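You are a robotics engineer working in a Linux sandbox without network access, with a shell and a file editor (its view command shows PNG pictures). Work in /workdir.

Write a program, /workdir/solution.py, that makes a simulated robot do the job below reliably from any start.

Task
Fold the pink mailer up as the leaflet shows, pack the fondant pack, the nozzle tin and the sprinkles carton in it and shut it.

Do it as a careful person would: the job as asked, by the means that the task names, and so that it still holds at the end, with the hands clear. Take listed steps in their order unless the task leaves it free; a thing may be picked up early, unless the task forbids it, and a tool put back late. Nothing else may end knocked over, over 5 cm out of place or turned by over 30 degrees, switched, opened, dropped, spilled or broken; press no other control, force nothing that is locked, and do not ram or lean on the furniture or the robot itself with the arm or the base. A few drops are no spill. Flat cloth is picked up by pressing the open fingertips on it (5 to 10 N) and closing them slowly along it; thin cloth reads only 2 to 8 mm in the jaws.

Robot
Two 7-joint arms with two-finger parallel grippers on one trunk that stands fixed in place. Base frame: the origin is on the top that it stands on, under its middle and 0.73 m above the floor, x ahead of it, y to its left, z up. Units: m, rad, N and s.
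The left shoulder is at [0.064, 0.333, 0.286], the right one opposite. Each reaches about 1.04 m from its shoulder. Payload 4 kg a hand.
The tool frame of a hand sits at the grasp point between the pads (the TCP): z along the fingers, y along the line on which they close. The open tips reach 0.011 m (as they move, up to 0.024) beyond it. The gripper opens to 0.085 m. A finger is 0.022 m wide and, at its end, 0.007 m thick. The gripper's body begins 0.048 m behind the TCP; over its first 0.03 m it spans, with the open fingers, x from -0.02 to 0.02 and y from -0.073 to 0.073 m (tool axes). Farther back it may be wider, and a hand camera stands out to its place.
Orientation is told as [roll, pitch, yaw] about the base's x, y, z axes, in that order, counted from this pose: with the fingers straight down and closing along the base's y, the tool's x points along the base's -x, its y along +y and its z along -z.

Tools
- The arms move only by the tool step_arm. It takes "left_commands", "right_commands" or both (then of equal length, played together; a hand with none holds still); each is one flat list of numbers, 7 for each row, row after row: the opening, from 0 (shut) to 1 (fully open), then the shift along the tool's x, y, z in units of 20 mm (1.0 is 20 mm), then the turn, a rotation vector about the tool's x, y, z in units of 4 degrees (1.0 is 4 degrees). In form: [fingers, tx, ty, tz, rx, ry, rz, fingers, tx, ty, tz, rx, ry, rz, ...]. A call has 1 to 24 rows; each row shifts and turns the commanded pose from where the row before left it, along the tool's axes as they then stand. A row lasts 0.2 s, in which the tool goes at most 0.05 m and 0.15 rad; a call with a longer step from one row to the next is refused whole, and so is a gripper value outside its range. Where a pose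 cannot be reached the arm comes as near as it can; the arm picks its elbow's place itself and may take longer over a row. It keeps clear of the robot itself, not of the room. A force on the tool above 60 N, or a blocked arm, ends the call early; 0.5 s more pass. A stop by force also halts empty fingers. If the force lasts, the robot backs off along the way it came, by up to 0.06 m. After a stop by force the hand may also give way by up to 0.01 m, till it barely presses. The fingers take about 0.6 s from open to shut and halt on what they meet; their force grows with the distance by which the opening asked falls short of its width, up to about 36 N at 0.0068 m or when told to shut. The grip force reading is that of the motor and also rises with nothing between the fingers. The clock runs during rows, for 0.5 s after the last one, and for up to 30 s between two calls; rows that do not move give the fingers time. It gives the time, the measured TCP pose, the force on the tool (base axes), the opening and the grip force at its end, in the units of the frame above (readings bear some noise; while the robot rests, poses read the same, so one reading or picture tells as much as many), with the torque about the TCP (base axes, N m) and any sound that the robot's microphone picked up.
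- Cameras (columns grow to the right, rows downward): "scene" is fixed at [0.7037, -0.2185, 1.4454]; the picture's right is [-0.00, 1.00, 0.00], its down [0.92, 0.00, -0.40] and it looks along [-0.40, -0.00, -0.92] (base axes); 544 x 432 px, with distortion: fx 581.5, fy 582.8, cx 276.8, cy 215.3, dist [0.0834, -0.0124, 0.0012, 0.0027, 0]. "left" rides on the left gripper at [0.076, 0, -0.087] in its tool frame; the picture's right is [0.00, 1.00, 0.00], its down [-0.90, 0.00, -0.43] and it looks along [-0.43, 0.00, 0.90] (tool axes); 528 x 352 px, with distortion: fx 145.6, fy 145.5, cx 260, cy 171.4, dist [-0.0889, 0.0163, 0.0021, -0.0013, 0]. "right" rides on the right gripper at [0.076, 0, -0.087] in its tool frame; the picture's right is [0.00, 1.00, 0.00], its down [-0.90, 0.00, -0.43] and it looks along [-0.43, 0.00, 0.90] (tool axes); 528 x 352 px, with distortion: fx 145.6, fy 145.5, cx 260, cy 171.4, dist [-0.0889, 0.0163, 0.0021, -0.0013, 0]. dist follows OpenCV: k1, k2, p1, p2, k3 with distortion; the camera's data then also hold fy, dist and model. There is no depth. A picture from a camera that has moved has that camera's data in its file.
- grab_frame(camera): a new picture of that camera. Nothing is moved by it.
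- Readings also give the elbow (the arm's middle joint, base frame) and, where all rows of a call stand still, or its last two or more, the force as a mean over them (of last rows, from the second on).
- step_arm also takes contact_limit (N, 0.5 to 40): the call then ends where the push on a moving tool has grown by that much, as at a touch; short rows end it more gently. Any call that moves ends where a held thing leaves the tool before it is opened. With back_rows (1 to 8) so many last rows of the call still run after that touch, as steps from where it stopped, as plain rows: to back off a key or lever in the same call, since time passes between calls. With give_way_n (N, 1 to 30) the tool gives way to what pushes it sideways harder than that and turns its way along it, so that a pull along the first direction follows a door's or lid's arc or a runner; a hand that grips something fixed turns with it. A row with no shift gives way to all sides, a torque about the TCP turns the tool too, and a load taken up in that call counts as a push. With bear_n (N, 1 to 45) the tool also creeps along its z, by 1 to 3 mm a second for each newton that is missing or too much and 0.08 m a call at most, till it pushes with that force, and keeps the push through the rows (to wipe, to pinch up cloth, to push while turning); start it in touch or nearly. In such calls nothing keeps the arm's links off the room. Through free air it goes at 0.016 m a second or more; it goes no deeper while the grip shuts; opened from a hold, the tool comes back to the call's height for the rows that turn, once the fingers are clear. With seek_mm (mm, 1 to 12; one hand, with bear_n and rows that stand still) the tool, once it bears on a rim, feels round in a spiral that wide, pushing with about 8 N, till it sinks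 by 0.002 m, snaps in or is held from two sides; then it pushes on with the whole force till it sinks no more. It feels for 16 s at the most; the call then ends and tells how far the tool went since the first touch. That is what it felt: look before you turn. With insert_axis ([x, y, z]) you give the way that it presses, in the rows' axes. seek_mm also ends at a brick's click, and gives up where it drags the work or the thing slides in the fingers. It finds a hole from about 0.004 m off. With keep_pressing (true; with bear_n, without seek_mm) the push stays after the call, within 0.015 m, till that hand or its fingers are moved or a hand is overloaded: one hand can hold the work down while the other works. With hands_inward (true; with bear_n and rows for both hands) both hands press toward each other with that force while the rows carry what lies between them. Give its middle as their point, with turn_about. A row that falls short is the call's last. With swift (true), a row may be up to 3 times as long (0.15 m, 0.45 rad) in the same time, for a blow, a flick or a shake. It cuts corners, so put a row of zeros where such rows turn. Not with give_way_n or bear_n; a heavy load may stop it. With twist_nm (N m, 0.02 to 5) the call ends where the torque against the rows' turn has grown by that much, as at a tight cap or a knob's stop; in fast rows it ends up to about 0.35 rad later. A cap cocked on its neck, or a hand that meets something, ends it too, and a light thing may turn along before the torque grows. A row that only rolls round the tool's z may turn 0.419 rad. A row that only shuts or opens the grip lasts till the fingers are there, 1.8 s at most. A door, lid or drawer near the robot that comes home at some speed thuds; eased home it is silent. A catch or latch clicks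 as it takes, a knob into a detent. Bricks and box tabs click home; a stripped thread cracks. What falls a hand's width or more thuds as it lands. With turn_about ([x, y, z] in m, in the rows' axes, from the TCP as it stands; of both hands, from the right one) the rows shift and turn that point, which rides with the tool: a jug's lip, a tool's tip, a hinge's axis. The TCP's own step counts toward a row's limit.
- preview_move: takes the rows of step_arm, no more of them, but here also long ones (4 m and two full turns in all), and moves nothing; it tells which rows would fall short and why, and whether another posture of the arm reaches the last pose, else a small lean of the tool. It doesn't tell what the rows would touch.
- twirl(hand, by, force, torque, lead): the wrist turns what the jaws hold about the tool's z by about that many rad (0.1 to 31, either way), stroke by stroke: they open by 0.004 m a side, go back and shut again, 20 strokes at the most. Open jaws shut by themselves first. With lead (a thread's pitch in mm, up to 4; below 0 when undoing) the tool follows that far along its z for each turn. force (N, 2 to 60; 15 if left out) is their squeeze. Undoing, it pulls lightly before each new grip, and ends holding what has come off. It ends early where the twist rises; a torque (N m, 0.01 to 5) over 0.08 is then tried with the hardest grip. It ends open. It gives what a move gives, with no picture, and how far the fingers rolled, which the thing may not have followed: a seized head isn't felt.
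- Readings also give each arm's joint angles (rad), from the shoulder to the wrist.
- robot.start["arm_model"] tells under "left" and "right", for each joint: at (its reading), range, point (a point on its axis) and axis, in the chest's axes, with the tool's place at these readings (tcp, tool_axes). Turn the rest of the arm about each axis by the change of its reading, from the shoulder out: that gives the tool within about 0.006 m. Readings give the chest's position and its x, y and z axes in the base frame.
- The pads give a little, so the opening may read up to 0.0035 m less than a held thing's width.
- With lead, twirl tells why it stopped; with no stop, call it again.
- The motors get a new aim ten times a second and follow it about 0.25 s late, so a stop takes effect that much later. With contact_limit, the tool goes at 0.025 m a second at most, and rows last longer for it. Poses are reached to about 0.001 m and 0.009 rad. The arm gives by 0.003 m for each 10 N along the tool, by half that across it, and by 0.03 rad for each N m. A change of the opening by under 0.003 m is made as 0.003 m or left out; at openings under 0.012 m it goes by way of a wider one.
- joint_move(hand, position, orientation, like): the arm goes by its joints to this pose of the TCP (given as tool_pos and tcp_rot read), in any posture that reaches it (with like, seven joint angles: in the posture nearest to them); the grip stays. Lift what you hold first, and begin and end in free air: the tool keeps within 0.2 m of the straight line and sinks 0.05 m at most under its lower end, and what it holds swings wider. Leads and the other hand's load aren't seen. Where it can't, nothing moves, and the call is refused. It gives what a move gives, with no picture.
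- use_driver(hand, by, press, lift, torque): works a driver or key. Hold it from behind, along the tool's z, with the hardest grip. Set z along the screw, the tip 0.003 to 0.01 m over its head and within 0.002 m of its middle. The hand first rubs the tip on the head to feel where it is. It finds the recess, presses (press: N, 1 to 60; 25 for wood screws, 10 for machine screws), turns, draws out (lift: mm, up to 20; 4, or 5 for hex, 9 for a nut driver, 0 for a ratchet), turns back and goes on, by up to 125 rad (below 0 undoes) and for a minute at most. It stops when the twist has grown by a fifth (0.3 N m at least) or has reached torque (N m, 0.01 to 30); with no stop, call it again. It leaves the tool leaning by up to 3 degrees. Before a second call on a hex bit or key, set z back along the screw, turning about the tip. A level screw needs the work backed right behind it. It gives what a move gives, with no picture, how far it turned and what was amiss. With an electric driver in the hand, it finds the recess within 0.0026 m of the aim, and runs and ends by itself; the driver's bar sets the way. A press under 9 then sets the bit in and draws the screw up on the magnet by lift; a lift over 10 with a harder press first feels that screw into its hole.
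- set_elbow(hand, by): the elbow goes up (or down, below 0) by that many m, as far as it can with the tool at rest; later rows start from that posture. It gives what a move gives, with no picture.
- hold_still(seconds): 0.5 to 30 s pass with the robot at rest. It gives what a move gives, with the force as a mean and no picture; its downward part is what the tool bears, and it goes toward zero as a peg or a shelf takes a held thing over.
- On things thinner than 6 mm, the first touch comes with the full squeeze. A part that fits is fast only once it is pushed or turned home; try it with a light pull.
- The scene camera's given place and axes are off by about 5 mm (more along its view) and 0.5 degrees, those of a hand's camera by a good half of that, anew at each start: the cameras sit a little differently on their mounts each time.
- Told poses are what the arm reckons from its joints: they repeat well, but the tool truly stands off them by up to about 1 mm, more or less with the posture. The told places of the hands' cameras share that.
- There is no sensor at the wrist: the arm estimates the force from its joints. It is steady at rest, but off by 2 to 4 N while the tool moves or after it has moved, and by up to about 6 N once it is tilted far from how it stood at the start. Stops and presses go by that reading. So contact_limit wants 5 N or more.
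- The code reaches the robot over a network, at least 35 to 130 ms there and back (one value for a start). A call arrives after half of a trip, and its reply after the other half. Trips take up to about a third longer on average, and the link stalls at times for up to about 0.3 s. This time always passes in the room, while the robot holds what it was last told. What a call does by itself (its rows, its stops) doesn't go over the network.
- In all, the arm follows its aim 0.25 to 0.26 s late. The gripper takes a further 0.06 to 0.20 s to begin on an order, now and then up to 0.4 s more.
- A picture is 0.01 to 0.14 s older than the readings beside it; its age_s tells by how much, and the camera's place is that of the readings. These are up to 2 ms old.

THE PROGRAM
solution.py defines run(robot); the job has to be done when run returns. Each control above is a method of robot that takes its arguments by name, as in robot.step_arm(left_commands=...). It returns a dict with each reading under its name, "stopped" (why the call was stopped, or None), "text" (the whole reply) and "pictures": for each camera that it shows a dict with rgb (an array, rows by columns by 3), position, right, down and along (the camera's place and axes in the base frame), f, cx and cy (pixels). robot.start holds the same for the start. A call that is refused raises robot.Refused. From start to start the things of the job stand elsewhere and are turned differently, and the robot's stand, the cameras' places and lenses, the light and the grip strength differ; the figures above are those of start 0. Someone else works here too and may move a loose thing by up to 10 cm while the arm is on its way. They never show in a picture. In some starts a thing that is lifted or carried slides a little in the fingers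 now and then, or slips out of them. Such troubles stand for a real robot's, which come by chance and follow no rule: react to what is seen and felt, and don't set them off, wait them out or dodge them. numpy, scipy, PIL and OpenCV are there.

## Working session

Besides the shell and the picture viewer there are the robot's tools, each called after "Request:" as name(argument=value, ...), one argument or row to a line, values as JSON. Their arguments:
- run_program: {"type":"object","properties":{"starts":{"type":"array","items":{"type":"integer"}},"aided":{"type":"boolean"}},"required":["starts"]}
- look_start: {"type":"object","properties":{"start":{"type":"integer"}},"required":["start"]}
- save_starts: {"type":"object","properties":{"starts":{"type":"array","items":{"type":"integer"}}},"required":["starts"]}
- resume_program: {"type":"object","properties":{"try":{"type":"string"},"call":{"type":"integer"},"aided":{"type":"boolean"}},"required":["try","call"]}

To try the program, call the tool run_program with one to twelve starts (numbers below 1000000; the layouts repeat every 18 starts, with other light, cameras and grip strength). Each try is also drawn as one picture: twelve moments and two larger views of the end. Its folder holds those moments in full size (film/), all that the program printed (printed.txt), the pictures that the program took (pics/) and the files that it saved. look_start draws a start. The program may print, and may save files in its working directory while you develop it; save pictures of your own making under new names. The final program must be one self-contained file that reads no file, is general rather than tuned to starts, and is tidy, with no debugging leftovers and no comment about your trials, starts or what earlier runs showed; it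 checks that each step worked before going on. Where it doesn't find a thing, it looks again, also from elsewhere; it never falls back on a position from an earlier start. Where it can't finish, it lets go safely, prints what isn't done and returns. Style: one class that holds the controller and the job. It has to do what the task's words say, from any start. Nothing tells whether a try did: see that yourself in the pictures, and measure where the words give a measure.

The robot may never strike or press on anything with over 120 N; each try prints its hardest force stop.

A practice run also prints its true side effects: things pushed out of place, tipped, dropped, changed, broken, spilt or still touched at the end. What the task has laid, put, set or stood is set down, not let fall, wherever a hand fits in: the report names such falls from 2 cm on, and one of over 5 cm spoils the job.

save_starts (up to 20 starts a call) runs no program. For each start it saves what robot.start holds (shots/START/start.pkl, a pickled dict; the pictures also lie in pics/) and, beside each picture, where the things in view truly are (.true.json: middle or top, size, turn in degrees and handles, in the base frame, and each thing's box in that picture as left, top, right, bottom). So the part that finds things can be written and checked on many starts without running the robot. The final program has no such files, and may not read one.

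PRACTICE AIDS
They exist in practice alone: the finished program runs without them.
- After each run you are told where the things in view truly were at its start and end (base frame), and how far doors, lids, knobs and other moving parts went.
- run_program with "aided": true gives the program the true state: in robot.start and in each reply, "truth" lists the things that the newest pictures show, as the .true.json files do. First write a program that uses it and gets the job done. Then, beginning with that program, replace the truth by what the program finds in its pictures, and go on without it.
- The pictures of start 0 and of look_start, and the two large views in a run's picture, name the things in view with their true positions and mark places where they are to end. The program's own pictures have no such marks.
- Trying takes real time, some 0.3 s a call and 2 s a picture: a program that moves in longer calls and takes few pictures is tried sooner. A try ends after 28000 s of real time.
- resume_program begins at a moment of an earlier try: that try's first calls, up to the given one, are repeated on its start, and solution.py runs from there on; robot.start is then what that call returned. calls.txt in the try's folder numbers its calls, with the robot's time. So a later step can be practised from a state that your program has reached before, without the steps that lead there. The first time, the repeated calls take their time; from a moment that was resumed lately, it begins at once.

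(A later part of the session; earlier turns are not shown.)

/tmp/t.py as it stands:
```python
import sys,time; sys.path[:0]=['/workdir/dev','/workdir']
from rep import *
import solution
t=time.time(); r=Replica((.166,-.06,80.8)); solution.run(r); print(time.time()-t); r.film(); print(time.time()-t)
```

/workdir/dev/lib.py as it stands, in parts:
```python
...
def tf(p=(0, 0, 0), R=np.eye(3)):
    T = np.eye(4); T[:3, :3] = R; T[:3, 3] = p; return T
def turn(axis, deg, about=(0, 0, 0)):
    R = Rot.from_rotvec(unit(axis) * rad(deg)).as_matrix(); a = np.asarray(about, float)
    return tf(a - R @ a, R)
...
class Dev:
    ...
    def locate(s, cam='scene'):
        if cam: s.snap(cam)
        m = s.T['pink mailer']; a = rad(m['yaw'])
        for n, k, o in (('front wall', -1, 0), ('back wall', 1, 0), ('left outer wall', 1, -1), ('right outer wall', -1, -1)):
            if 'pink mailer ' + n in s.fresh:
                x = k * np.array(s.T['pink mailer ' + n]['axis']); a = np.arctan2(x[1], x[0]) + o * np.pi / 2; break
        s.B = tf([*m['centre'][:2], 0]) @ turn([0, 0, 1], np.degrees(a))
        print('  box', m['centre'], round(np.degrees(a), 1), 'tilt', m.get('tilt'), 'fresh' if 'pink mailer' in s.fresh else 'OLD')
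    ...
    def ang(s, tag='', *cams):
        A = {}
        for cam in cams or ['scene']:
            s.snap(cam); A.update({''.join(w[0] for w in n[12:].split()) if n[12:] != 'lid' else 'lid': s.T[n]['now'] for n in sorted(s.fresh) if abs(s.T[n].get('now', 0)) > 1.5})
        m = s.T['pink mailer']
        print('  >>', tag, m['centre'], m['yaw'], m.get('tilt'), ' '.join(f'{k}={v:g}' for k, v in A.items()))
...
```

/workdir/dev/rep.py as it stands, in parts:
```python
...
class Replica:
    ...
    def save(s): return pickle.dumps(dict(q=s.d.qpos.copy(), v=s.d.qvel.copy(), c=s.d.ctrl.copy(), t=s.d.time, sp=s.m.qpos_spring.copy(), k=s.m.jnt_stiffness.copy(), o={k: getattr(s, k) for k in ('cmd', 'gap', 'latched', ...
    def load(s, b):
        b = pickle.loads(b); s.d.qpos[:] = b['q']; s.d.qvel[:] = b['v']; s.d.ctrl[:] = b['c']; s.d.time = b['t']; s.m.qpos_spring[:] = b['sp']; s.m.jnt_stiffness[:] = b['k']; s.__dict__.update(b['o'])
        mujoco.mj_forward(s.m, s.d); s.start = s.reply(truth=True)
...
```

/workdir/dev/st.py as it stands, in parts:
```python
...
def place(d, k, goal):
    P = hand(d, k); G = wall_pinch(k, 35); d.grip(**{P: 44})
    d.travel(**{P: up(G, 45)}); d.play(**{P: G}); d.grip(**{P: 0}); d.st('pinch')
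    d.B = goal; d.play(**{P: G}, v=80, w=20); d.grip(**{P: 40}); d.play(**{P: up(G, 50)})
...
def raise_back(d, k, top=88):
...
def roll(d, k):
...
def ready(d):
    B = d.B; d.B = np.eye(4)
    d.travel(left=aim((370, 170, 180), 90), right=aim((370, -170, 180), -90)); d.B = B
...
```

```bash
cd /workdir && cat dev/rep.py dev/t.py
```

```text
"""Offline replica with the robot's API (truth only)."""
import numpy as np, mujoco, cv2, pickle
from scipy.spatial.transform import Rotation as Rot
R0 = np.diag([-1., 1., -1.])
def prism(pts, o):
    return ' '.join(f'{(x-o[0])/1000} {(y-o[1])/1000} {z}' for x, y in pts for z in (-.0015, .0015))
def rect(u0, u1, v0, v1): return [(u0, v0), (u1, v0), (u1, v1), (u0, v1)]
PARTS = [('front wall', None, (0, -56.5), (-1, 0, 0), 200, rect(-100, 100, -114, -57.5)), ('back wall', None, (0, 56.5), (1, 0, 0), 200, rect(-100, 100, 57.5, 114.3)),
         ('lid', 'back wall', (0, 114.3), (1, 0, 0), 184, rect(-92, 92, 114.3, 224)), ('tuck flap', 'lid', (0, 224), (1, 0, 0), 180, [(-90, 224), (90, 224), (90, 255), (75, 275), (-75, 275), (-90, 255)])]
for s, n in ((1, 'right'), (-1, 'left')):
    m = lambda P, k=1: [(s * u, k * v) for u, v in P]
    ear = [(100, 59.5), (150, 60), (150, 96), (126, 110), (100, 113)]
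    PARTS += [(n + ' front ear', 'front wall', (s * 100, -86), (0, -s, 0), 54, m(ear, -1)), (n + ' back ear', 'back wall', (s * 100, 86), (0, -s, 0), 54, m(ear)),
              (n + ' outer wall', None, (s * 103, 0), (0, -s, 0), 113, m(rect(103, 161.3, -57, 57))), (n + ' wall top', n + ' outer wall', (s * 161.3, 0), (0, -s, 0), 108, m(rect(161.3, 168.2, -54, 54))),
              (n + ' inner wall', n + ' wall top', (s * 168.2, 0), (0, -s, 0), 108, m([(168.2, -54), (223, -51), (223, 51), (168.2, 54)])),
              (n + ' lid wing', 'lid', (s * 92, 168), (0, -s, 0), 103, m([(92, 116), (105, 119), (118, 130), (131, 146), (139, 165), (139, 199), (92, 218)]))]
ITEMS = {'fondant pack': (.075, .042, .024, '.5 .3 .7 1'), 'nozzle tin': (.07, .04, .022, '.2 .7 .7 1'), 'sprinkles carton': (.072, .038, .025, '.9 .8 .1 1')}
def build(mu, muf, kind):
    assets = ''
    def body(parent, po):
        nonlocal assets; x = ''
        for n, p, o, ax, L, pts in PARTS:
            if p != parent: continue
            P = np.array(pts)
            if len(pts) == 4 and len(set(P[:, 1])) == 2:
                c = (P.mean(0) - o) / 1000; h = np.ptp(P, axis=0) / 2000; g = f'type="box" pos="{c[0]} {c[1]} 0" size="{h[0]} {h[1]} .0015"'
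            else: assets += f'<mesh name="{n}" vertex="{prism(pts, o)}"/>'; g = f'type="mesh" mesh="{n}"'
            x += f'<body gravcomp=".9" name="{n}" pos="{(o[0]-po[0])/1000} {(o[1]-po[1])/1000} 0"><joint name="{n}" axis="{ax[0]} {ax[1]} 0" stiffness="{1.27*L/1000}" damping="{(.25 if n in ("back wall", "lid") else .04)*L/1000}" armature="{1e-4*L/1000}"/><geom class="card" name="{n}" {g}/>{body(n, o)}</body>'
        return x
    card = body(None, (0, 0)); hands = act = eq = ex = ''
    for h in ('left', 'right'):
        k = 2 if h == 'left' else 4; G = f'contype="{k}" conaffinity="{7-k}" friction="{muf} .004" rgba=".3 .3 .3 1" density="300"'
        f = ''
        for s in (1, -1):
            f += f'''<body pos="0 {s*.0132} -.0775" gravcomp="1"><joint name="{h}a{s}" axis="{s} 0 0" damping=".5" armature=".005"/><geom name="{h} link{s}" type="box" pos="0 {s*.0185} .022" size=".0195 .004 .028" euler="{-s*.699} 0 0" {G}/>
              <body pos="0 {s*.037} .044" gravcomp="1"><joint name="{h}b{s}" axis="{s} 0 0" armature=".002"/><geom name="{h} pad{s}" type="box" pos="0 {s*(.0462-.0502)} .02575" size=".011 .0036 .01875" {G} condim="4" solref=".004 1"/>
              <geom name="{h} follower{s}" type="box" pos="0 {s*.0095} -.002" size=".0135 .0125 .007" euler="{-s*.3} 0 0" {G}/>
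              <body pos="0 {s*.018} -.0065" gravcomp="1"><joint name="{h}c{s}" axis="{s} 0 0" armature=".001"/><geom name="{h} coupler{s}" type="box" pos="0 {-s*.003} -.0236" size=".011 .0055 .029" euler="{-s*.128} 0 0" {G}/></body></body></body>'''
            eq += f'<joint joint1="{h}b{s}" joint2="{h}a{s}" polycoef="0 -1 0 0 0" solref=".004 1" solimp=".99 .999 .001"/><joint joint1="{h}c{s}" joint2="{h}a{s}" polycoef="0 1.02 0 0 0" solref=".004 1"/>'
        eq += f'<joint joint1="{h}a-1" joint2="{h}a1" solref=".004 1" solimp=".99 .999 .001"/>'
        J = ''.join(f'<joint name="{h}{i}" type="{"slide" if i<3 else "hinge"}" axis="{" ".join("1" if j==i%3 else "0" for j in range(3))}" damping="{(2000,2000,3300,33,33,33)[i]*.1}" armature="{1 if i<3 else .02}"/>' for i in range(6))
        act += ''.join(f'<position joint="{h}{i}" kp="{(2000,2000,3300,33,33,33)[i]}"/>' for i in range(6)) + f'<position joint="{h}a1" kp="33" forcerange="-4 4"/>'
        hands += f'''<body name="{h}" gravcomp="1">{J}<body name="{h}tool" euler="0 3.14159265 0" gravcomp="1">
          <geom name="{h} palm" type="box" pos="0 0 -.074" size=".0195 .036 .026" {G}/><geom name="{h} body" type="cylinder" pos="0 0 -.16" size=".039 .06" {G}/>
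          <geom name="{h} wrist" type="capsule" pos="0 0 -.27" size=".05 .045" {G}/><geom name="{h} box" type="box" pos="-.042 0 -.102" size=".012 .02 .018" {G}/>
          <geom name="{h} camera" type="box" pos=".08 0 -.099" size=".016 .017 .014" euler="0 -.44 0" {G}/><geom name="{h} stalk" type="box" pos=".05 0 -.112" size=".02 .006 .008" {G}/>
          <geom name="{h} module" type="box" pos=".06 0 -.157" size=".025 .046 .018" {G}/>{f}</body></body>'''
    items = ''.join(f'<body name="{n}" pos="{i*.1} -.6 .02"><freejoint name="{n}"/><geom name="{n}" type="box" size="{a/2} {b/2} {c/2}" mass=".06" rgba="{col}" friction="{mu}" conaffinity="7"/></body>' for i, (n, (a, b, c, col)) in enumerate(ITEMS.items()))
    x0, x1 = (-.35, .36) if kind == 'A' else (-.06, .655)
    room = '<geom name="sill" type="box" pos=".57 0 .383" size=".103 1 .028" conaffinity="6" contype="0" rgba=".9 .9 .9 0"/>' if kind == 'B' else ''
    return f'''<mujoco><compiler angle="radian"/><option timestep=".002" integrator="implicitfast" cone="elliptic" impratio="10" noslip_iterations="4"><flag multiccd="enable"/></option>
    <default><geom solref=".004 1" solimp=".95 .99 .001"/><default class="card"><geom density="1700" friction="{mu}" rgba=".9 .55 .65 1" conaffinity="7"/></default></default><asset>{assets}</asset>
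    <worldbody><geom name="table" type="box" pos="{(x0+x1)/2} 0 -.015" size="{(x1-x0)/2} .8 .015" friction="{mu}" rgba=".8 .8 .8 1" conaffinity="7"/>{room}
    <geom name="lbase" type="cylinder" pos=".06 .33 .17" size=".05 .17" contype="0" conaffinity="6" rgba="1 1 1 1"/><geom name="rbase" type="cylinder" pos=".06 -.33 .17" size=".05 .17" contype="0" conaffinity="6" rgba="1 1 1 1"/>
    <geom name="foot" type="cylinder" pos=".02 0 .04" size=".047 .035" contype="0" conaffinity="6"/><geom name="bracket" type="box" pos=".03 0 .1" size=".06 .025 .02" contype="0" conaffinity="6"/><geom name="post" type="cylinder" pos=".02 0 .3" size=".025 .2" contype="0" conaffinity="6"/>
    <body name="floor" gravcomp=".9"><freejoint name="floor"/><geom class="card" name="floor" type="box" size=".103 .0565 .0015"/>{card}</body>{items}{hands}</worldbody><equality>{eq}</equality><actuator>{act}</actuator></mujoco>'''
def link(gap): return .699 - np.arcsin((gap / 2 - .0056) / .0575)
class Replica:
    class Refused(Exception): pass
    def __init__(s, pose=(.3, 0, 90), mu=.35, muf=.6, kind='A', items=None, err=(0, 0, 0), k=1.):
        s.m = m = mujoco.MjModel.from_xml_string(build(mu, muf, kind)); s.d = d = mujoco.MjData(m); s.kind = kind; s.err = np.array(err, float)
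        q = lambda a: Rot.from_euler('z', a, degrees=True).as_quat()[[3, 0, 1, 2]]
        d.joint('floor').qpos[:] = [pose[0], pose[1], .0015, *q(pose[2])]
        for n, p in (items or {}).items(): d.joint(n).qpos[:] = [p[0], p[1], ITEMS[n][2] / 2, *q(p[2])]
        s.J = np.array([m.joint(p[0]).id for p in PARTS]); s.Q = m.jnt_qposadr[s.J]; s.names = [p[0] for p in PARTS]; m.jnt_stiffness[s.J] *= k
        s.cmd = {}; s.gap = {}; s.latched = set(); s.seen = {}; s.frames = []; s.views = [(-60, 25, .55), (180, 10, .55)]; s.top = {}; s.warn = set()
        for h, y in (('left', .3), ('right', -.3)):
            s.cmd[h] = (np.array([.4, y, .27]), Rot.from_euler('z', np.pi).as_matrix() @ R0); s.gap[h] = .085
        s.eul = {h: np.array([0, 0, np.pi * (1 if h == 'left' else -1)]) for h in s.cmd}; s.snapto('left'); s.snapto('right'); s.sim(.3); s.start = s.reply(truth=True)
    def save(s): return pickle.dumps(dict(q=s.d.qpos.copy(), v=s.d.qvel.copy(), c=s.d.ctrl.copy(), t=s.d.time, sp=s.m.qpos_spring.copy(), k=s.m.jnt_stiffness.copy(), o={k: getattr(s, k) for k in ('cmd', 'gap', 'latched', 'eul')}))
    def load(s, b):
        b = pickle.loads(b); s.d.qpos[:] = b['q']; s.d.qvel[:] = b['v']; s.d.ctrl[:] = b['c']; s.d.time = b['t']; s.m.qpos_spring[:] = b['sp']; s.m.jnt_stiffness[:] = b['k']; s.__dict__.update(b['o'])
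        mujoco.mj_forward(s.m, s.d); s.start = s.reply(truth=True)
    def preset(s, **angles):
        for n, a in angles.items():
            i = s.Q[s.names.index(n)]; s.d.qpos[i] = s.m.qpos_spring[i] = np.radians(a)
    def target(s, h, p, R):
        e = Rot.from_matrix(R @ R0).as_euler('XYZ'); e[2] += np.round((s.eul[h][2] - e[2]) / 2 / np.pi) * 2 * np.pi; s.eul[h] = e
        return np.r_[p, e]
    def snapto(s, h):
        t = s.target(h, *s.cmd[h]); o = 0 if h == 'left' else 7; s.d.ctrl[o:o + 6] = t
        for i in range(6): s.d.joint(f'{h}{i}').qpos[0] = t[i]
    def sim(s, T, goal=None):
        m, d = s.m, s.d; n = round(T / .02); c0 = d.ctrl.copy(); goal = c0 if goal is None else goal; gg = np.array([link(s.gap['left']), link(s.gap['right'])])
        for i in range(n):
            g = d.ctrl[[6, 13]]; d.ctrl[:] = c0 + (goal - c0) * (i + 1) / n; d.ctrl[[6, 13]] = g + np.clip(gg + .1 * (np.array([s.gap['left'], s.gap['right']]) == 0) - g, -.027, .027)
            mujoco.mj_step(m, d, 10)
            a = d.qpos[s.Q]; sp = m.qpos_spring[s.Q]; t = .627 * (a - .122); m.qpos_spring[s.Q] = sp + np.maximum(0, t - sp) * .02 / 1.2
            for nme, x in zip(s.names, a): s.top[nme] = max(s.top.get(nme, -9), x)
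            for sd, k in (('left', -1), ('right', 1)):
                if sd not in s.latched:
                    b = d.body(sd + ' inner wall'); f = d.body('floor'); tip = f.xmat.reshape(3, 3).T @ (b.xpos + b.xmat.reshape(3, 3) @ [k * .0565, 0, 0] - f.xpos)
                    if abs(k * tip[0] - .0961) < .002 and tip[2] < .004:
                        s.latched.add(sd); s.sound.append('click')
                        for p in (' outer wall', ' wall top', ' inner wall'): j = s.J[s.names.index(sd + p)]; m.jnt_stiffness[j] = 5; m.qpos_spring[m.jnt_qposadr[j]] = np.pi / 2
            if i % 2 == 1:
                f6 = np.zeros(6)
                for j in range(d.ncon):
                    g1, g2 = d.contact.geom[j]; k = (m.geom_contype[g1] | m.geom_contype[g2])
                    if k & 6:
                        mujoco.mj_contactForce(m, d, j, f6); key = tuple(sorted((m.geom(g1).name, m.geom(g2).name))); s.seen[key] = max(s.seen.get(key, 0), f6[0])
    sound = []
    def pose(s, h): b = s.d.body(h + 'tool'); return b.xpos.copy(), b.xmat.reshape(3, 3).copy()
    def force(s, h): o = 0 if h == 'left' else 7; return -s.d.actuator_force[o:o + 3] + 0
    def truth(s):
        d = s.d; f = d.body('floor'); R = f.xmat.reshape(3, 3); E = Rot.from_euler('z', s.err[2], degrees=True).as_matrix(); o = np.r_[s.err[:2] / 1000, 0]
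        T = [dict(name='pink mailer', centre=list(np.round(f.xpos + o, 4).tolist()), yaw=round(float(np.degrees(np.arctan2(R[1, 0], R[0, 0])) + s.err[2]), 1), tilt=round(float(np.degrees(np.arccos(min(1, R[2, 2])))), 1))]
        T += [dict(name='pink mailer ' + n, now=round(float(np.degrees(d.qpos[q])), 1), axis=list(E @ d.joint(n).xaxis)) for n, q in zip(s.names, s.Q)]
        for n in ITEMS: b = d.body(n); T.append(dict(name=n, centre=np.round(b.xpos, 4).tolist(), yaw=float(np.degrees(np.arctan2(b.xmat[3], b.xmat[0]))), tilt=float(np.degrees(np.arccos(min(1, b.xmat[8]))))))
        return T
    def reply(s, truth=False, stopped=None):
        r = dict(time=s.d.time, stopped=stopped, text='time' + ''.join('\n' + x for x in s.sound), pictures={}); s.sound = []
        for h in s.cmd:
            p, R = s.pose(h); r[h + '_tool_pos'] = list(p); r[h + '_tcp_rot'] = list(Rot.from_matrix(R @ R0).as_euler('xyz')); r[h + '_ft_force'] = list(s.force(h))
            r[h + '_joint angles'] = [0] * 6 + [s.q7(h)]
            r[h + '_opening'] = max(0., 2 * (.0056 + .0575 * np.sin(.699 - s.d.joint(h + 'a1').qpos[0])))
        if truth: r['truth'] = s.truth()
        return r
    def q7(s, h):
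        p, R = s.cmd[h]; k = 1 if h == 'left' else -1; w = p - .309 * R[:, 2]
        return -k * (-s.eul[h][2] * -1 + s.q0[h] - np.arctan2(w[1] - k * .33, w[0] - .06))
    q0 = {'left': -np.pi, 'right': np.pi}
    def check(s, h):
        if abs(s.q7(h)) > 2.95: s.warn.add(h + ' q7 limit')
        p, R = s.cmd[h]; k = 1 if h == 'left' else -1; w = p - .309 * R[:, 2]; v = w - [.06, k * .33, .286]; D = np.linalg.norm(v)
        if D < .252: s.warn.add(f'{h} wrist near shoulder {D:.2f} at {p.round(2)}'[:30])
        if w[0] > .4: s.warn.add(f'{h} wrist x {w[0]:.2f}')
    def step_arm(s, left_commands=None, right_commands=None, contact_limit=None, **kw):
        C = {h: np.array(c).reshape(-1, 7) for h, c in (('left', left_commands), ('right', right_commands)) if c is not None}
        f0 = {h: s.force(h) for h in C}
        for i in range(len(next(iter(C.values())))):
            goal = s.d.ctrl.copy(); T = .2
            for h, c in C.items():
                p, R = s.cmd[h]; r = c[i]
                if np.linalg.norm(r[1:4]) > 2.5001 or np.linalg.norm(r[4:]) * np.radians(4) > (.4191 if abs(r[4]) + abs(r[5]) < 1e-6 else .1501): raise s.Refused('row too long')
                if not r[1:].any() and abs(r[0] * .085 - s.gap[h]) > .001: T = .8
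                s.cmd[h] = (p + R @ r[1:4] * .02, R @ Rot.from_rotvec(r[4:] * np.radians(4)).as_matrix()); s.gap[h] = r[0] * .085
                o = 0 if h == 'left' else 7; goal[o:o + 6] = s.target(h, *s.cmd[h]); s.check(h)
            s.sim(T, goal)
            if s.every and s.d.time - s.lastshot > s.every: s.shot()
        s.sim(.1 if s.quick else .5)
        for h in s.cmd:
            if np.linalg.norm(s.force(h)) > 60: s.warn.add(h + ' over 60 N')
        return s.reply()
    every = 0; lastshot = -9; quick = False
    def hold_still(s, seconds): s.sim(seconds); return s.reply()
    def joint_move(s, hand, position, orientation, like=None):
        s.cmd[hand] = (np.array(position), Rot.from_euler('xyz', orientation).as_matrix() @ R0); s.snapto(hand); s.check(hand); s.sim(.5); return s.reply()
    def grab_frame(s, camera):
        print('      contacts:', ', '.join(f'{a}/{b} {f:.0f}' for (a, b), f in s.seen.items() if f > .2 and not ('pad' in a + b and ('table' in a + b or 'floor' in a + b))).replace('left', 'L').replace('right', 'R'), sorted(s.warn) or '')
        s.seen = {}; s.warn = set()
        if not s.every: s.shot()
        return dict(truth=s.truth(), pictures={camera: None}, stopped=None, text='')
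    def shot(s):
        s.lastshot = s.d.time
        if s.views: s.frames.append((s.d.time, s.d.qpos.copy()))
    def render(s, az, el, size, at=(0, .02, .07), W=300, H=240):
        m, d = s.m, s.d; f = d.body('floor'); yaw = np.arctan2(f.xmat[3], f.xmat[0]); c = f.xpos * [1, 1, 0] + Rot.from_euler('z', yaw).apply(at)
        a, e = np.radians(az) + yaw, np.radians(el); back = np.array([np.cos(a) * np.cos(e), np.sin(a) * np.cos(e), np.sin(e)]); rt = np.array([-np.sin(a), np.cos(a), 0]); up = np.cross(back, rt)
        X, Y = np.meshgrid((np.arange(W) - W / 2) / W * size, (H / 2 - np.arange(H)) / W * size); V = (X[..., None] * rt + Y[..., None] * up - 2 * back).reshape(-1, 3)
        ids = np.zeros(W * H, np.int32); dist = np.zeros(W * H); N = np.zeros(W * H * 3); al = m.geom_rgba[:, 3].copy()
        for n in ('lbase', 'rbase', 'post', 'foot', 'bracket'): m.geom(n).rgba[3] = 0
        mujoco.mj_multiRay(m, d, c + 2 * back, V.ravel(), None, 1, -1, ids, dist, N, W * H, 10); m.geom_rgba[:, 3] = al
        sh = .55 + .45 * np.abs(N.reshape(-1, 3) @ (back * .5 + up * .7 + rt * .5)); im = (m.geom_rgba[ids, 2::-1] * sh[:, None] * 255); im[ids < 0] = 255
        im = im.reshape(H, W, 3); I = ids.reshape(H, W); im[1:][I[1:] != I[:-1]] *= .5; im[:, 1:][I[:, 1:] != I[:, :-1]] *= .5
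        return np.ascontiguousarray(im.clip(0, 255).astype(np.uint8))
    def film(s, fn='/workdir/v/r.png', cols=6, most=12, **kw):
        T = []; F = s.frames[-most:] if not s.every else [s.frames[i] for i in np.unique(np.linspace(0, len(s.frames) - 1, most).astype(int))]
        q = s.d.qpos.copy()
        for t, qq in F:
            s.d.qpos[:] = qq; mujoco.mj_forward(s.m, s.d); T.append(np.vstack([s.render(*v, **kw) for v in s.views])); cv2.putText(T[-1], f'{t:.1f}', (3, 14), 0, .5, (0, 0, 255))
        s.d.qpos[:] = q
        while len(T) % cols and len(T) > cols: T.append(T[0] * 0)
        cv2.imwrite(fn, np.vstack([np.hstack(T[i:i + cols]) for i in range(0, len(T), cols)]))
import sys,time; sys.path[:0]=['/workdir/dev','/workdir']
from rep import *
import solution
kw=eval('dict('+(sys.argv[1] if len(sys.argv)>1 else '')+')'); f=kw.pop('film',{}); views=kw.pop('views',None); every=kw.pop('every',0)
r=Replica(**kw); r.every=every
if views: r.views=views
solution.run(r); r.film(**f)
```

```bash
cd /workdir && for i in 15 16 17 19 20; do echo "--- e$i"; cat dev/e$i.py; done; cat dev/cam.py dev/mont.py; ls runs/022_start8 runs/022_start8/film; tail -30 runs/022_start8/calls.txt | cut -c1-150; tail -5 runs/021_start8/calls.txt | cut -c1-150
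```

```text
--- e15
def run(robot):
    d = Dev(robot); d.locate('left')
    front(d); d.locate('left')
    ears(d, 1); d.locate('left')
    ears(d, -1); d.locate('left')
    if hasattr(robot, 'save'): open('/workdir/v/s1.pkl', 'wb').write(robot.save())
--- e16
def run(robot):
    if hasattr(robot, 'load'): robot.load(open('/workdir/v/s1.pkl', 'rb').read())
    d = Dev(robot); d.locate('right')
    raise_back(d, -1); roll(d, 1); d.ang('end', 'scene')
--- e17
def run(robot):
    d = Dev(robot); d.locate('scene'); ready(d)
    drag(d, (.30, 0))
    front(d); d.locate('left')
    place(d, 1, tf((.305, 0, 0)) @ turn([0, 0, 1], 90)); d.locate('left')
    ears(d, 1); d.locate('left')
    ears(d, -1); d.locate('right')
    raise_back(d, -1)
    for i in range(3): d.wait(5); d.st(); d.ang('hold', 'left')
    d.ang('end', 'scene')
--- e19
def run(robot):
    d = Dev(robot); d.locate('right')
    for k in (-1, 1):
        H = hand(d, -k); G = holder(-k, 45, 8)
        d.grip(**{H: 68, hand(d, k): 0}); d.travel(**{H: up(G, 70), hand(d, k): aim((k * 150, 0, 90), -90)}); d.play(**{H: up(G, 5)}); bear(d, H, G)
        inner(d, k); d.play(**{H: up(G, 80)})
    d.locate('right')
    raise_back(d, -1); roll(d, 1)
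    d.grip(right=34); d.play(right=d.here('right') @ tf((0, 0, -.07))); d.ang('one side', 'right', 'left')
    roll(d, -1)
    d.grip(left=34, right=34); d.play(left=d.shift('left', (0, -20, 90)), right=d.shift('right', (0, -20, 90))); d.wait(3); d.ang('free', 'left', 'right', 'scene')
--- e20
def run(robot):
    d = Dev(robot); d.locate('right')
    d.play(right=aim((-200, -90, 130), -90))
    place(d, 1, tf((.315, -.07, 0)) @ turn([0, 0, 1], 110)); d.locate('left')
    k = 1; P = 'left'
    def grasp(k, a0, a):
        c, s = np.cos(rad(a0)), np.sin(rad(a0))
        return turn([1, 0, 0], a - a0, (0, .0565, .0015)) @ aim((k * 100, 56.5 + 27 * c - 26 * s, 1.5 + 27 * s + 26 * c - 7), -90, (0, -3))
    G = grasp(k, 0, 0); d.grip(left=34); d.travel(left=up(G, 60)); d.play(left=G); d.grip(left=0)
    for a in (10, 20, 30, 40, 50):
        d.play(left=[up(grasp(k, 0, b), -1) for b in (a - 5, a)], w=25); d.st(a); print(d.last['left_wrist_torque'], d.last['left_gripper_force']); d.ang('', 'left')
    d.ang('', 'scene')
import json, numpy as np, cv2
class Cam:
    def __init__(s, d):
        s.p=np.array(d['position'],float); R=np.array([d['right'],d['down'],d['along']],float)
        U,_,V=np.linalg.svd(R); s.R=U@V
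        s.K=np.array([[d['f'],0,d['cx']],[0,d.get('fy',d['f']),d['cy']],[0,0,1.]]); s.d=np.array(d.get('dist',[0]*5),float)
    def proj(s,P):
        Q=(np.asarray(P,float)-s.p)@s.R.T; z=Q[...,2]; x=Q[...,0]/z; y=Q[...,1]/z; r=x*x+y*y; k1,k2,p1,p2,k3=s.d
        g=1+r*(k1+r*(k2+r*k3)); u=x*g+2*p1*x*y+p2*(r+2*x*x); v=y*g+p1*(r+2*y*y)+2*p2*x*y
        o=np.stack([s.K[0,0]*u+s.K[0,2],s.K[1,1]*v+s.K[1,2]],-1); o[(z<=0)|(r>(9 if s.K[0,0]<200 else 1))]=-1e4
        return o
    def ray(s,px):
        q=cv2.undistortPointsIter(np.array(px,float).reshape(-1,1,2),s.K,s.d,None,None,(3,50,1e-9)).reshape(-1,2)
        return np.c_[q,np.ones(len(q))]@s.R
    def hit(s,px,axis=2,val=0.):
        r=s.ray(px); return s.p+r*((val-s.p[axis])/r[:,axis])[:,None]
def load(base): return Cam(json.load(open(base+'.json'))), cv2.imread(base+'.png')
def ortho(cam,im,x0,x1,y0,y1,res,z=0.):
    X,Y=np.meshgrid(np.arange(x1,x0,-res),np.arange(y1,y0,-res),indexing='ij')
    m=cam.proj(np.stack([X,Y,np.full_like(X,z)],-1)).astype(np.float32)
    return cv2.remap(im,m[...,0],m[...,1],cv2.INTER_LINEAR)
import sys
from PIL import Image, ImageDraw
# usage: mont.py out cols scale files...
out,cols,sc=sys.argv[1],int(sys.argv[2]),float(sys.argv[3]); fs=sys.argv[4:]
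ims=[Image.open(f).convert('RGB') for f in fs]
w=int(max(i.width for i in ims)*sc); h=int(max(i.height for i in ims)*sc)
W=Image.new('RGB',(w*cols,h*((len(ims)+cols-1)//cols)))
for j,i in enumerate(ims):
    i=i.resize((int(i.width*sc),int(i.height*sc)),Image.LANCZOS); ImageDraw.Draw(i).text((3,3),fs[j].split('/')[-1],fill=(255,255,0))
    W.paste(i,((j%cols)*w,(j//cols)*h))
W.save(out)
runs/022_start8:
calls.txt
film
film.png
pics
printed.txt
solution.py

runs/022_start8/film:
00_152s.png
01_160s.png
02_169s.png
03_169s.png
04_181s.png
05_190s.png
06_201s.png
07_212s.png
08_224s.png
09_224s.png
10_230s.png
11_230s.png
137 200.1 s grab_frame
138 201.1 s step_arm
139 201.9 s step_arm
140 203.3 s step_arm
141 203.4 s grab_frame
142 203.6 s grab_frame
143 206.8 s step_arm
144 208.1 s step_arm
145 211.2 s step_arm
146 212.2 s step_arm
147 213.5 s step_arm
148 215.1 s step_arm
149 216.3 s step_arm
150 217.4 s step_arm
151 217.5 s grab_frame
152 218.6 s step_arm
153 221.6 s step_arm
154 222.7 s step_arm
155 223.9 s step_arm
156 225.0 s step_arm
157 225.1 s grab_frame
158 226.2 s step_arm
159 226.3 s grab_frame
160 227.4 s step_arm
161 227.5 s grab_frame
162 228.6 s step_arm
163 228.8 s grab_frame
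164 229.8 s step_arm
165 229.9 s grab_frame
166 230.1 s grab_frame
205 281.2 s step_arm
206 284.9 s hold_still
207 285.1 s grab_frame
208 285.2 s grab_frame
209 285.4 s grab_frame
```

View /workdir/start0/pics/000_scene.png

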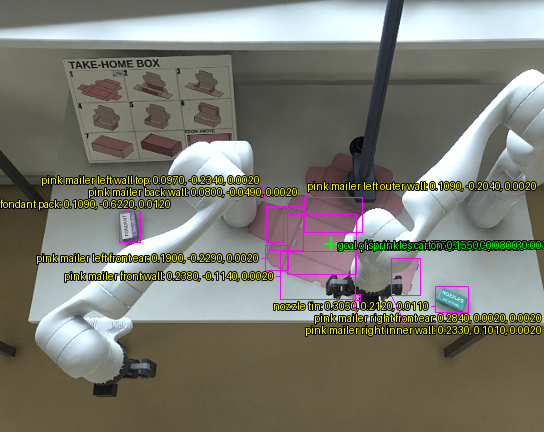

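```bash
cd /workdir && python3 - <<'E'
s=open('dev/rep.py').read()
s=s.replace('''stiffness="{1.27*L/1000}" damping''','''stiffness="{1.27*L/1000*(3 if 'top' in n else 1)}" range="-.09 3.3" limited="true" solreflimit=".004 1" frictionloss="{.05*L/1000}" damping''')
s=s.replace("t = .627 * (a - .122);","t = .627 * (a - .122) - .04;")
open('dev/rep.py','w').write(s)
E
cat dev/lib.py dev/st.py dev/e15.py > solution.py; time python3 dev/t.py "pose=(.305,0,90),views=[(-90,10,.35)],film=dict(cols=4,most=8)" 2>&1 | grep -v contacts | tail -32; cat runs/022_start8/printed.txt | head -30
```

```text
  box [0.305, 0.0, 0.0015] 90.0 tilt 0.0 fresh
push t8 l err[ 0.  -4.6  0.1] F[ 0. -9.  0.] o0.0 r err[0.1 0.  8.4] F[ 0.  0. 28.] o68.0
  >> 44 [0.3049, 0.0, 0.0015] 90.0 0.0 fw=41.8
top t15 l err[-0.2 -5.1  7.1] F[ -0. -10.  24.] o0.0 r err[0.2 0.5 8.2] F[ 0.  1. 27.] o68.8
  >> top [0.3042, 0.0, 0.0015] 90.0 0.0 fw=137.3 lbe=1.9 lfe=-5.6 rfe=-5.5
  >> rest [0.304, 0.0001, 0.0015] 90.0 0.0 fw=80
  box [0.304, 0.0001, 0.0015] 90.0 tilt 0.0 fresh
  >> ear top [0.3041, 0.0, 0.0015] 90.0 0.0 fw=74.9 rfe=147.7
  >> ear rest [0.3041, 0.0, 0.0015] 90.0 0.0 fw=75.6 rfe=85.4
push t36 l err[ 4.6 -0.   2.3] F[ 9. -0.  8.] o0.0 r err[ 0.1 -0.   8.4] F[ 0. -0. 28.] o68.0
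  >> 44 [0.304, -0.0002, 0.0015] 90.0 0.0 fw=75.8 rbe=47.6 rfe=85.3
  >> back ear top [0.304, -0.0002, 0.0015] 90.0 0.0 fw=75.8 rbe=151.1 rfe=85.3
  >> rest [0.304, -0.0002, 0.0015] 90.0 0.0 fw=75.8 rbe=88.5 rfe=85.3
push t49 l err[ 5.2 -0.2  0.6] F[10. -0.  2.] o0.0 r err[-0.3 -0.1  8.4] F[-1. -0. 28.] o68.0
  >> 44 [0.3041, -0.0007, 0.0015] 90.0 0.0 fw=76 rbe=88.4 rfe=85.2 riw=37.4 rwt=4.9
inner t56 l err[ 1.3 -0.   1.3] F[ 3. -0.  4.] o0.0 r err[-0.6 -0.1  8.4] F[-1. -0. 28.] o68.1
  >> inner top [0.3041, -0.0009, 0.0015] 89.9 0.0 fw=76.2 rbe=87 rfe=84.1 riw=142.4 rwt=36.8
  >> inner rest [0.3041, -0.0009, 0.0015] 89.9 0.0 fw=76.2 rbe=87 rfe=84.1 riw=81.8 rwt=15.9
  box [0.3041, -0.0009, 0.0015] 89.9 tilt 0.0 fresh
  >> ear top [0.3041, -0.0008, 0.0015] 89.9 0.0 fw=75 lfe=147.8 rbe=87 rfe=84 riw=81.6 rwt=15.4
  >> ear rest [0.3041, -0.0008, 0.0015] 89.9 0.0 fw=75.7 lfe=85.5 rbe=87 rfe=84 riw=81.6 rwt=15.4
push t79 l err[-0.  -0.   8.4] F[-0. -0. 28.] o68.0 r err[-4.7 -0.   2.3] F[-9. -0.  8.] o0.0
  >> 44 [0.3041, -0.0006, 0.0015] 89.9 0.0 fw=75.8 lbe=47.1 lfe=85.4 rbe=87 rfe=84 riw=81.6 rwt=15.5
  >> back ear top [0.3042, -0.0006, 0.0015] 89.9 0.0 fw=75.8 lbe=151.2 lfe=85.3 rbe=87 rfe=84 riw=81.6 rwt=15.4
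  >> rest [0.3042, -0.0006, 0.0015] 89.9 0.0 fw=75.8 lbe=88.5 lfe=85.3 rbe=87 rfe=84 riw=81.6 rwt=15.4
push t92 l err[ 0.3 -0.1  8.4] F[ 1. -0. 28.] o68.1 r err[-5.2 -0.2  0.6] F[-10.  -0.   2.] o0.0
  >> 44 [0.3041, -0.0001, 0.0015] 90.0 0.0 fw=76.5 lbe=88.3 lfe=85 liw=37.4 lwt=5 rbe=87 rfe=84.1 riw=81.5 rwt=15.4
inner t99 l err[ 0.6 -0.   8.3] F[ 1. -0. 28.] o68.2 r err[-1.3 -0.   1.3] F[-3. -0.  4.] o0.0
  >> inner top [0.3042, 0.0002, 0.0015] 90.0 0.0 fw=76.5 lbe=87 lfe=84.1 liw=142.4 lwt=36.8 rbe=86.9 rfe=83.9 riw=80.7 rwt=15.8
  >> inner rest [0.3042, 0.0001, 0.0015] 90.0 0.0 fw=76.5 lbe=87 lfe=84.1 liw=81.8 lwt=15.9 rbe=86.9 rfe=83.9 riw=80.7 rwt=15.8
  box [0.3042, 0.0001, 0.0015] 90.0 tilt 0.0 fresh
  box [0.303, -0.001, 0.002] 90.0 tilt 0 fresh
pinch t214 l err[0.2 0.2 0.9] F[-1.  1.  4.] o2.7 r err[-0.1  0.1 -0.5] F[-0. -0.  0.] o69.7
  box [0.315, -0.07, 0.002] 109.9 tilt 0 fresh
10 t225 l err[-0.4 -0.5  0.6] F[-1.  0.  2.] o2.7 r err[-0.1  0.1 -0.4] F[-0.  0.  0.] o69.7
[0.22, -0.06, 0.16] 20.9
  >>  [0.316, -0.07, 0.002] 110.0 0 bw=9.4 lfe=85.5 liw=88.7 lwt=10.3 rbe=89.9 rfe=85.4 riw=88.4 rwt=10.1
20 t226 l err[-0.3 -0.3  0.9] F[-2.  1.  2.] o2.7 r err[-0.1  0.1 -0.4] F[-0.  0.  0.] o69.7
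[0.6, -0.3, -0.12] 21.0
  >>  [0.316, -0.07, 0.002] 110.0 0 bw=18.6 lfe=85.5 liw=88.7 lwt=10.3 rbe=90.1 rfe=85.4 riw=88.4 rwt=10.1
30 t227 l err[-0.6  0.4  1.5] F[-2.  3.  1.] o2.7 r err[-0.1  0.1 -0.4] F[-0.  0. -0.] o69.7
[0.43, 0.02, -0.07] 20.9
  >>  [0.316, -0.07, 0.002] 110.0 0 bw=28.2 lfe=85.5 liw=88.7 lwt=10.3 rbe=90 rfe=85.4 riw=88.4 rwt=10.1
40 t229 l err[-0.4 -0.3  2.2] F[-2.  3.  7.] o2.7 r err[-0.1  0.1 -0.4] F[-0.  0. -0.] o69.7
[0.52, -0.45, -0.09] 21.0
  >>  [0.317, -0.069, 0.002] 110.0 1 bw=36.7 lbe=85.8 lfe=85.5 liw=88.7 rbe=89.9 rfe=85.3 riw=88.4 rwt=10.1
50 t230 l err[-0.6  0.8 12.7] F[ 2.  7. 34.] o3.1 r err[-0.1  0.1 -0.3] F[-0.  0. -0.] o69.7
[1.34, -2.71, 0.28] 20.4
  >>  [0.318, -0.069, 0.007] 110.0 5 bw=39.9 lbe=85.8 lfe=85.5 liw=88.7 rbe=89.8 rfe=85 riw=88.4 row=2.2 rwt=10.1
  >>  [0.318, -0.069, 0.007] 110.0 5 bw=40.1 lbe=85.8 lfe=85.5 liw=88.7 rbe=89.8 rfe=85 riw=88.4 row=2.2 rwt=10.1
real	0m24.519s
user	0m24.399s
sys	0m0.131s
```

```bash
cd /workdir && sed -i "s/(3 if 'top' in n else 1)/(4.3 if 'top' in n else 1)/" dev/rep.py && python3 dev/t.py "pose=(.305,0,90)" | grep rest | tail -1
cat > dev/e21.py <<'E'
def run(robot):
    if hasattr(robot, 'load'):
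        robot.load(open('/workdir/v/s1.pkl', 'rb').read())
    d = Dev(robot); d.locate('right')
    if hasattr(robot, 'load'):
        ready(d); place(d, 1, tf((.315, -.07, 0)) @ turn([0, 0, 1], 110)); d.locate('left')
    raise_back(d, -1)
    if hasattr(robot, 'save'): open('/workdir/v/s2.pkl', 'wb').write(robot.save())
    roll(d, 1); d.ang('end', 'scene')
E
cat dev/lib.py dev/st.py dev/e21.py > solution.py; time python3 dev/t.py "pose=(.305,0,90),views=[(-90,10,.35),(-30,35,.45)],film=dict(cols=5,most=10)" 2>&1 | cut -c1-260
```

```text
  >> inner rest [0.3042, 0.0002, 0.0015] 90.0 0.0 fw=76.2 lbe=87 lfe=84.1 liw=88.7 lwt=7.7 rbe=86.8 rfe=83.9 riw=87.6 rwt=7.7
      contacts:  
  box [0.3042, 0.0002, 0.0015] 90.0 tilt 0.0 fresh
pinch t109 l err[ 0.  -0.   0.2] F[ 0. -0.  0.] o2.9 r err[-0.  0.  0.] F[-0.  0. -0.] o0.0
      contacts: front wall/L pad1 11, front wall/L pad-1 10 
  box [0.3119, -0.0711, 0.0015] 110.1 tilt 0.0 fresh
stroke t123 l err[ 0.  -0.   0.1] F[-0. -0. -0.] o34.0 r err[-0.1  0.3  0.9] F[-0.  1.  3.] o2.8
      contacts: L back ear/R pad1 11, L back ear/R pad-1 10 ['right wrist x 0.41', 'right wrist x 0.43', 'right wrist x 0.45']
  >> stroke [0.3117, -0.0712, 0.0015] 110.2 0.0 bw=29.1 fw=79.7 lbe=89.9 lfe=84 liw=86.9 lwt=7.9 lid=-3.9 rbe=86.2 rfe=83.3 riw=86.6 rwt=8
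stroke t129 l err[0.1 0.1 0.6] F[0. 0. 2.] o2.7 r err[-0.  0.  0.] F[-0.  0. -0.] o34.0
      contacts: L back ear/R pad1 23, L back ear/R pad-1 10, L pad-1/R back ear 20, L pad1/R back ear 18 ['right wrist x 0.45', 'right wrist x 0.46', 'right wrist x 0.48']
  >> stroke [0.3127, -0.0706, 0.0015] 110.3 0.0 bw=58.2 fw=78 lbe=86 lfe=82.9 liw=86.4 lwt=8 lid=-2.7 rbe=90.1 rfe=83.6 riw=86.7 rlw=-1.6 rwt=8 tf=2
stroke t137 l err[-0.   0.   0.1] F[-0.  0. -0.] o34.0 r err[-0.2  0.   1.6] F[-0.  0.  5.] o2.8
      contacts: L pad1/R back ear 17, L pad-1/R back ear 19, L back ear/R pad1 20, L back ear/R pad-1 12 ['left wrist x 0.41', 'left wrist x 0.43', 'right wrist x 0.40', 'right wrist x 0.42', 'right wrist x 0.44', 'right wrist x 0.46', 'right wrist x 0.48']
  >> stroke [0.313, -0.0709, 0.0015] 110.1 0.0 bw=87.4 fw=78 lbe=90 lfe=83 liw=86.6 llw=-2 lwt=8.1 lid=-1.7 rbe=87 rfe=83.5 riw=86.7 rwt=8.1 tf=1.7
push t142 l err[ 3.  -0.2  0.7] F[ 6. -0.  2.] o0.0 r err[-2.2  0.3  1.6] F[-4.  1.  5.] o2.7
      contacts: L back ear/R pad1 18, L back ear/R pad-1 21, L coupler1/R inner wall 1, L follower1/R inner wall 1, L pad-1/R inner wall 7, L pad-1/R wall top 7 ['left wrist x 0.40', 'left wrist x 0.43']
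  >> 50 [0.3139, -0.0728, 0.0015] 109.8 0.0 bw=87.5 fw=78 lbe=90.6 lfe=83 liw=86.6 llw=-1.9 lwt=8 rbe=86.9 rfe=83.5 riw=86.6 row=48.1 rwt=9
outer t147 l err[ 1.2 -0.1  0.4] F[ 2. -0.  1.] o0.0 r err[-0.7  0.4  1.6] F[-1.  1.  5.] o2.8
      contacts: L back ear/R pad1 11, L back ear/R pad-1 16, L pad-1/R wall top 6, L pad-1/R outer wall 3 
  >> outer [0.3142, -0.0718, 0.0015] 109.5 0.0 bw=87.5 fw=77.9 lbe=90.8 lfe=83 liw=86.6 llw=-2 lwt=8 rbe=89.4 rfe=88.5 riw=86.9 row=84.5 rwt=8.2
      contacts: L back ear/R pad1 30, L back ear/R pad-1 10, L pad-1/R outer wall 2, L pad-1/R wall top 2 
  >> outer rest [0.3144, -0.0717, 0.0015] 109.4 0.0 bw=87.5 fw=77.8 lbe=90.8 lfe=83 liw=86.4 llw=-2 lwt=8.2 rbe=88.1 rfe=85.3 riw=85.4 row=44.7 rwt=8.5
      contacts: L back ear/R pad1 20, L back ear/R pad-1 14, L pad-1/R wall top 4, L pad-1/R outer wall 3 
  >> caught [0.3149, -0.072, 0.002] 109.2 0.3 bw=87.5 fw=77.8 lbe=91.1 lfe=83 liw=86.2 llw=-1.8 lwt=8 rbe=89.6 rfe=89 riw=86.8 row=86.3 rwt=8.1
down t154 l err[-1.2  0.1  1.3] F[-2.  0.  4.] o24.8 r err[-0.5 -0.2  1.6] F[-1. -0.  5.] o2.7
      contacts: L back ear/R pad1 20, L back ear/R pad-1 20, L pad-1/R outer wall 31, L pad1/R inner wall 42, L pad-1/R wall top 15 
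  >> down [0.3142, -0.0713, 0.0015] 109.6 0.0 bw=87.6 fw=80.6 lbe=90.6 lfe=83.1 liw=86.8 llw=-1.6 lwt=8 rbe=90.3 rfe=90 riw=134.9 row=90.1 rwt=23.3 tf=1.7
shut t157 l err[ 0.2  0.1 -1.3] F[ 0.  0. -5.] o8.3 r err[-0.2 -0.1  1.4] F[-0. -0.  5.] o2.6
      contacts: L back ear/R pad1 32, L back ear/R pad-1 34, L pad-1/R outer wall 92, L pad1/R inner wall 110, L pad1/R back ear 83 
  >> shut [0.3129, -0.0705, 0.0031] 110.2 0.9 bw=87.2 fw=80.3 lbe=90.3 lfe=83.3 liw=86.8 lwt=8 rbe=90 rfe=90.1 riw=132.3 row=90.4 rwt=45.1 tf=1.7
      contacts:  
  >> end [0.3129, -0.0705, 0.0031] 110.2 0.9 bw=87.2 fw=80.3 lbe=90.3 lfe=83.3 liw=86.8 lwt=8 rbe=90 rfe=90.1 riw=132.3 row=90.4 rwt=45.1 tf=1.7
real	0m11.254s
user	0m11.348s
sys	0m0.093s
```

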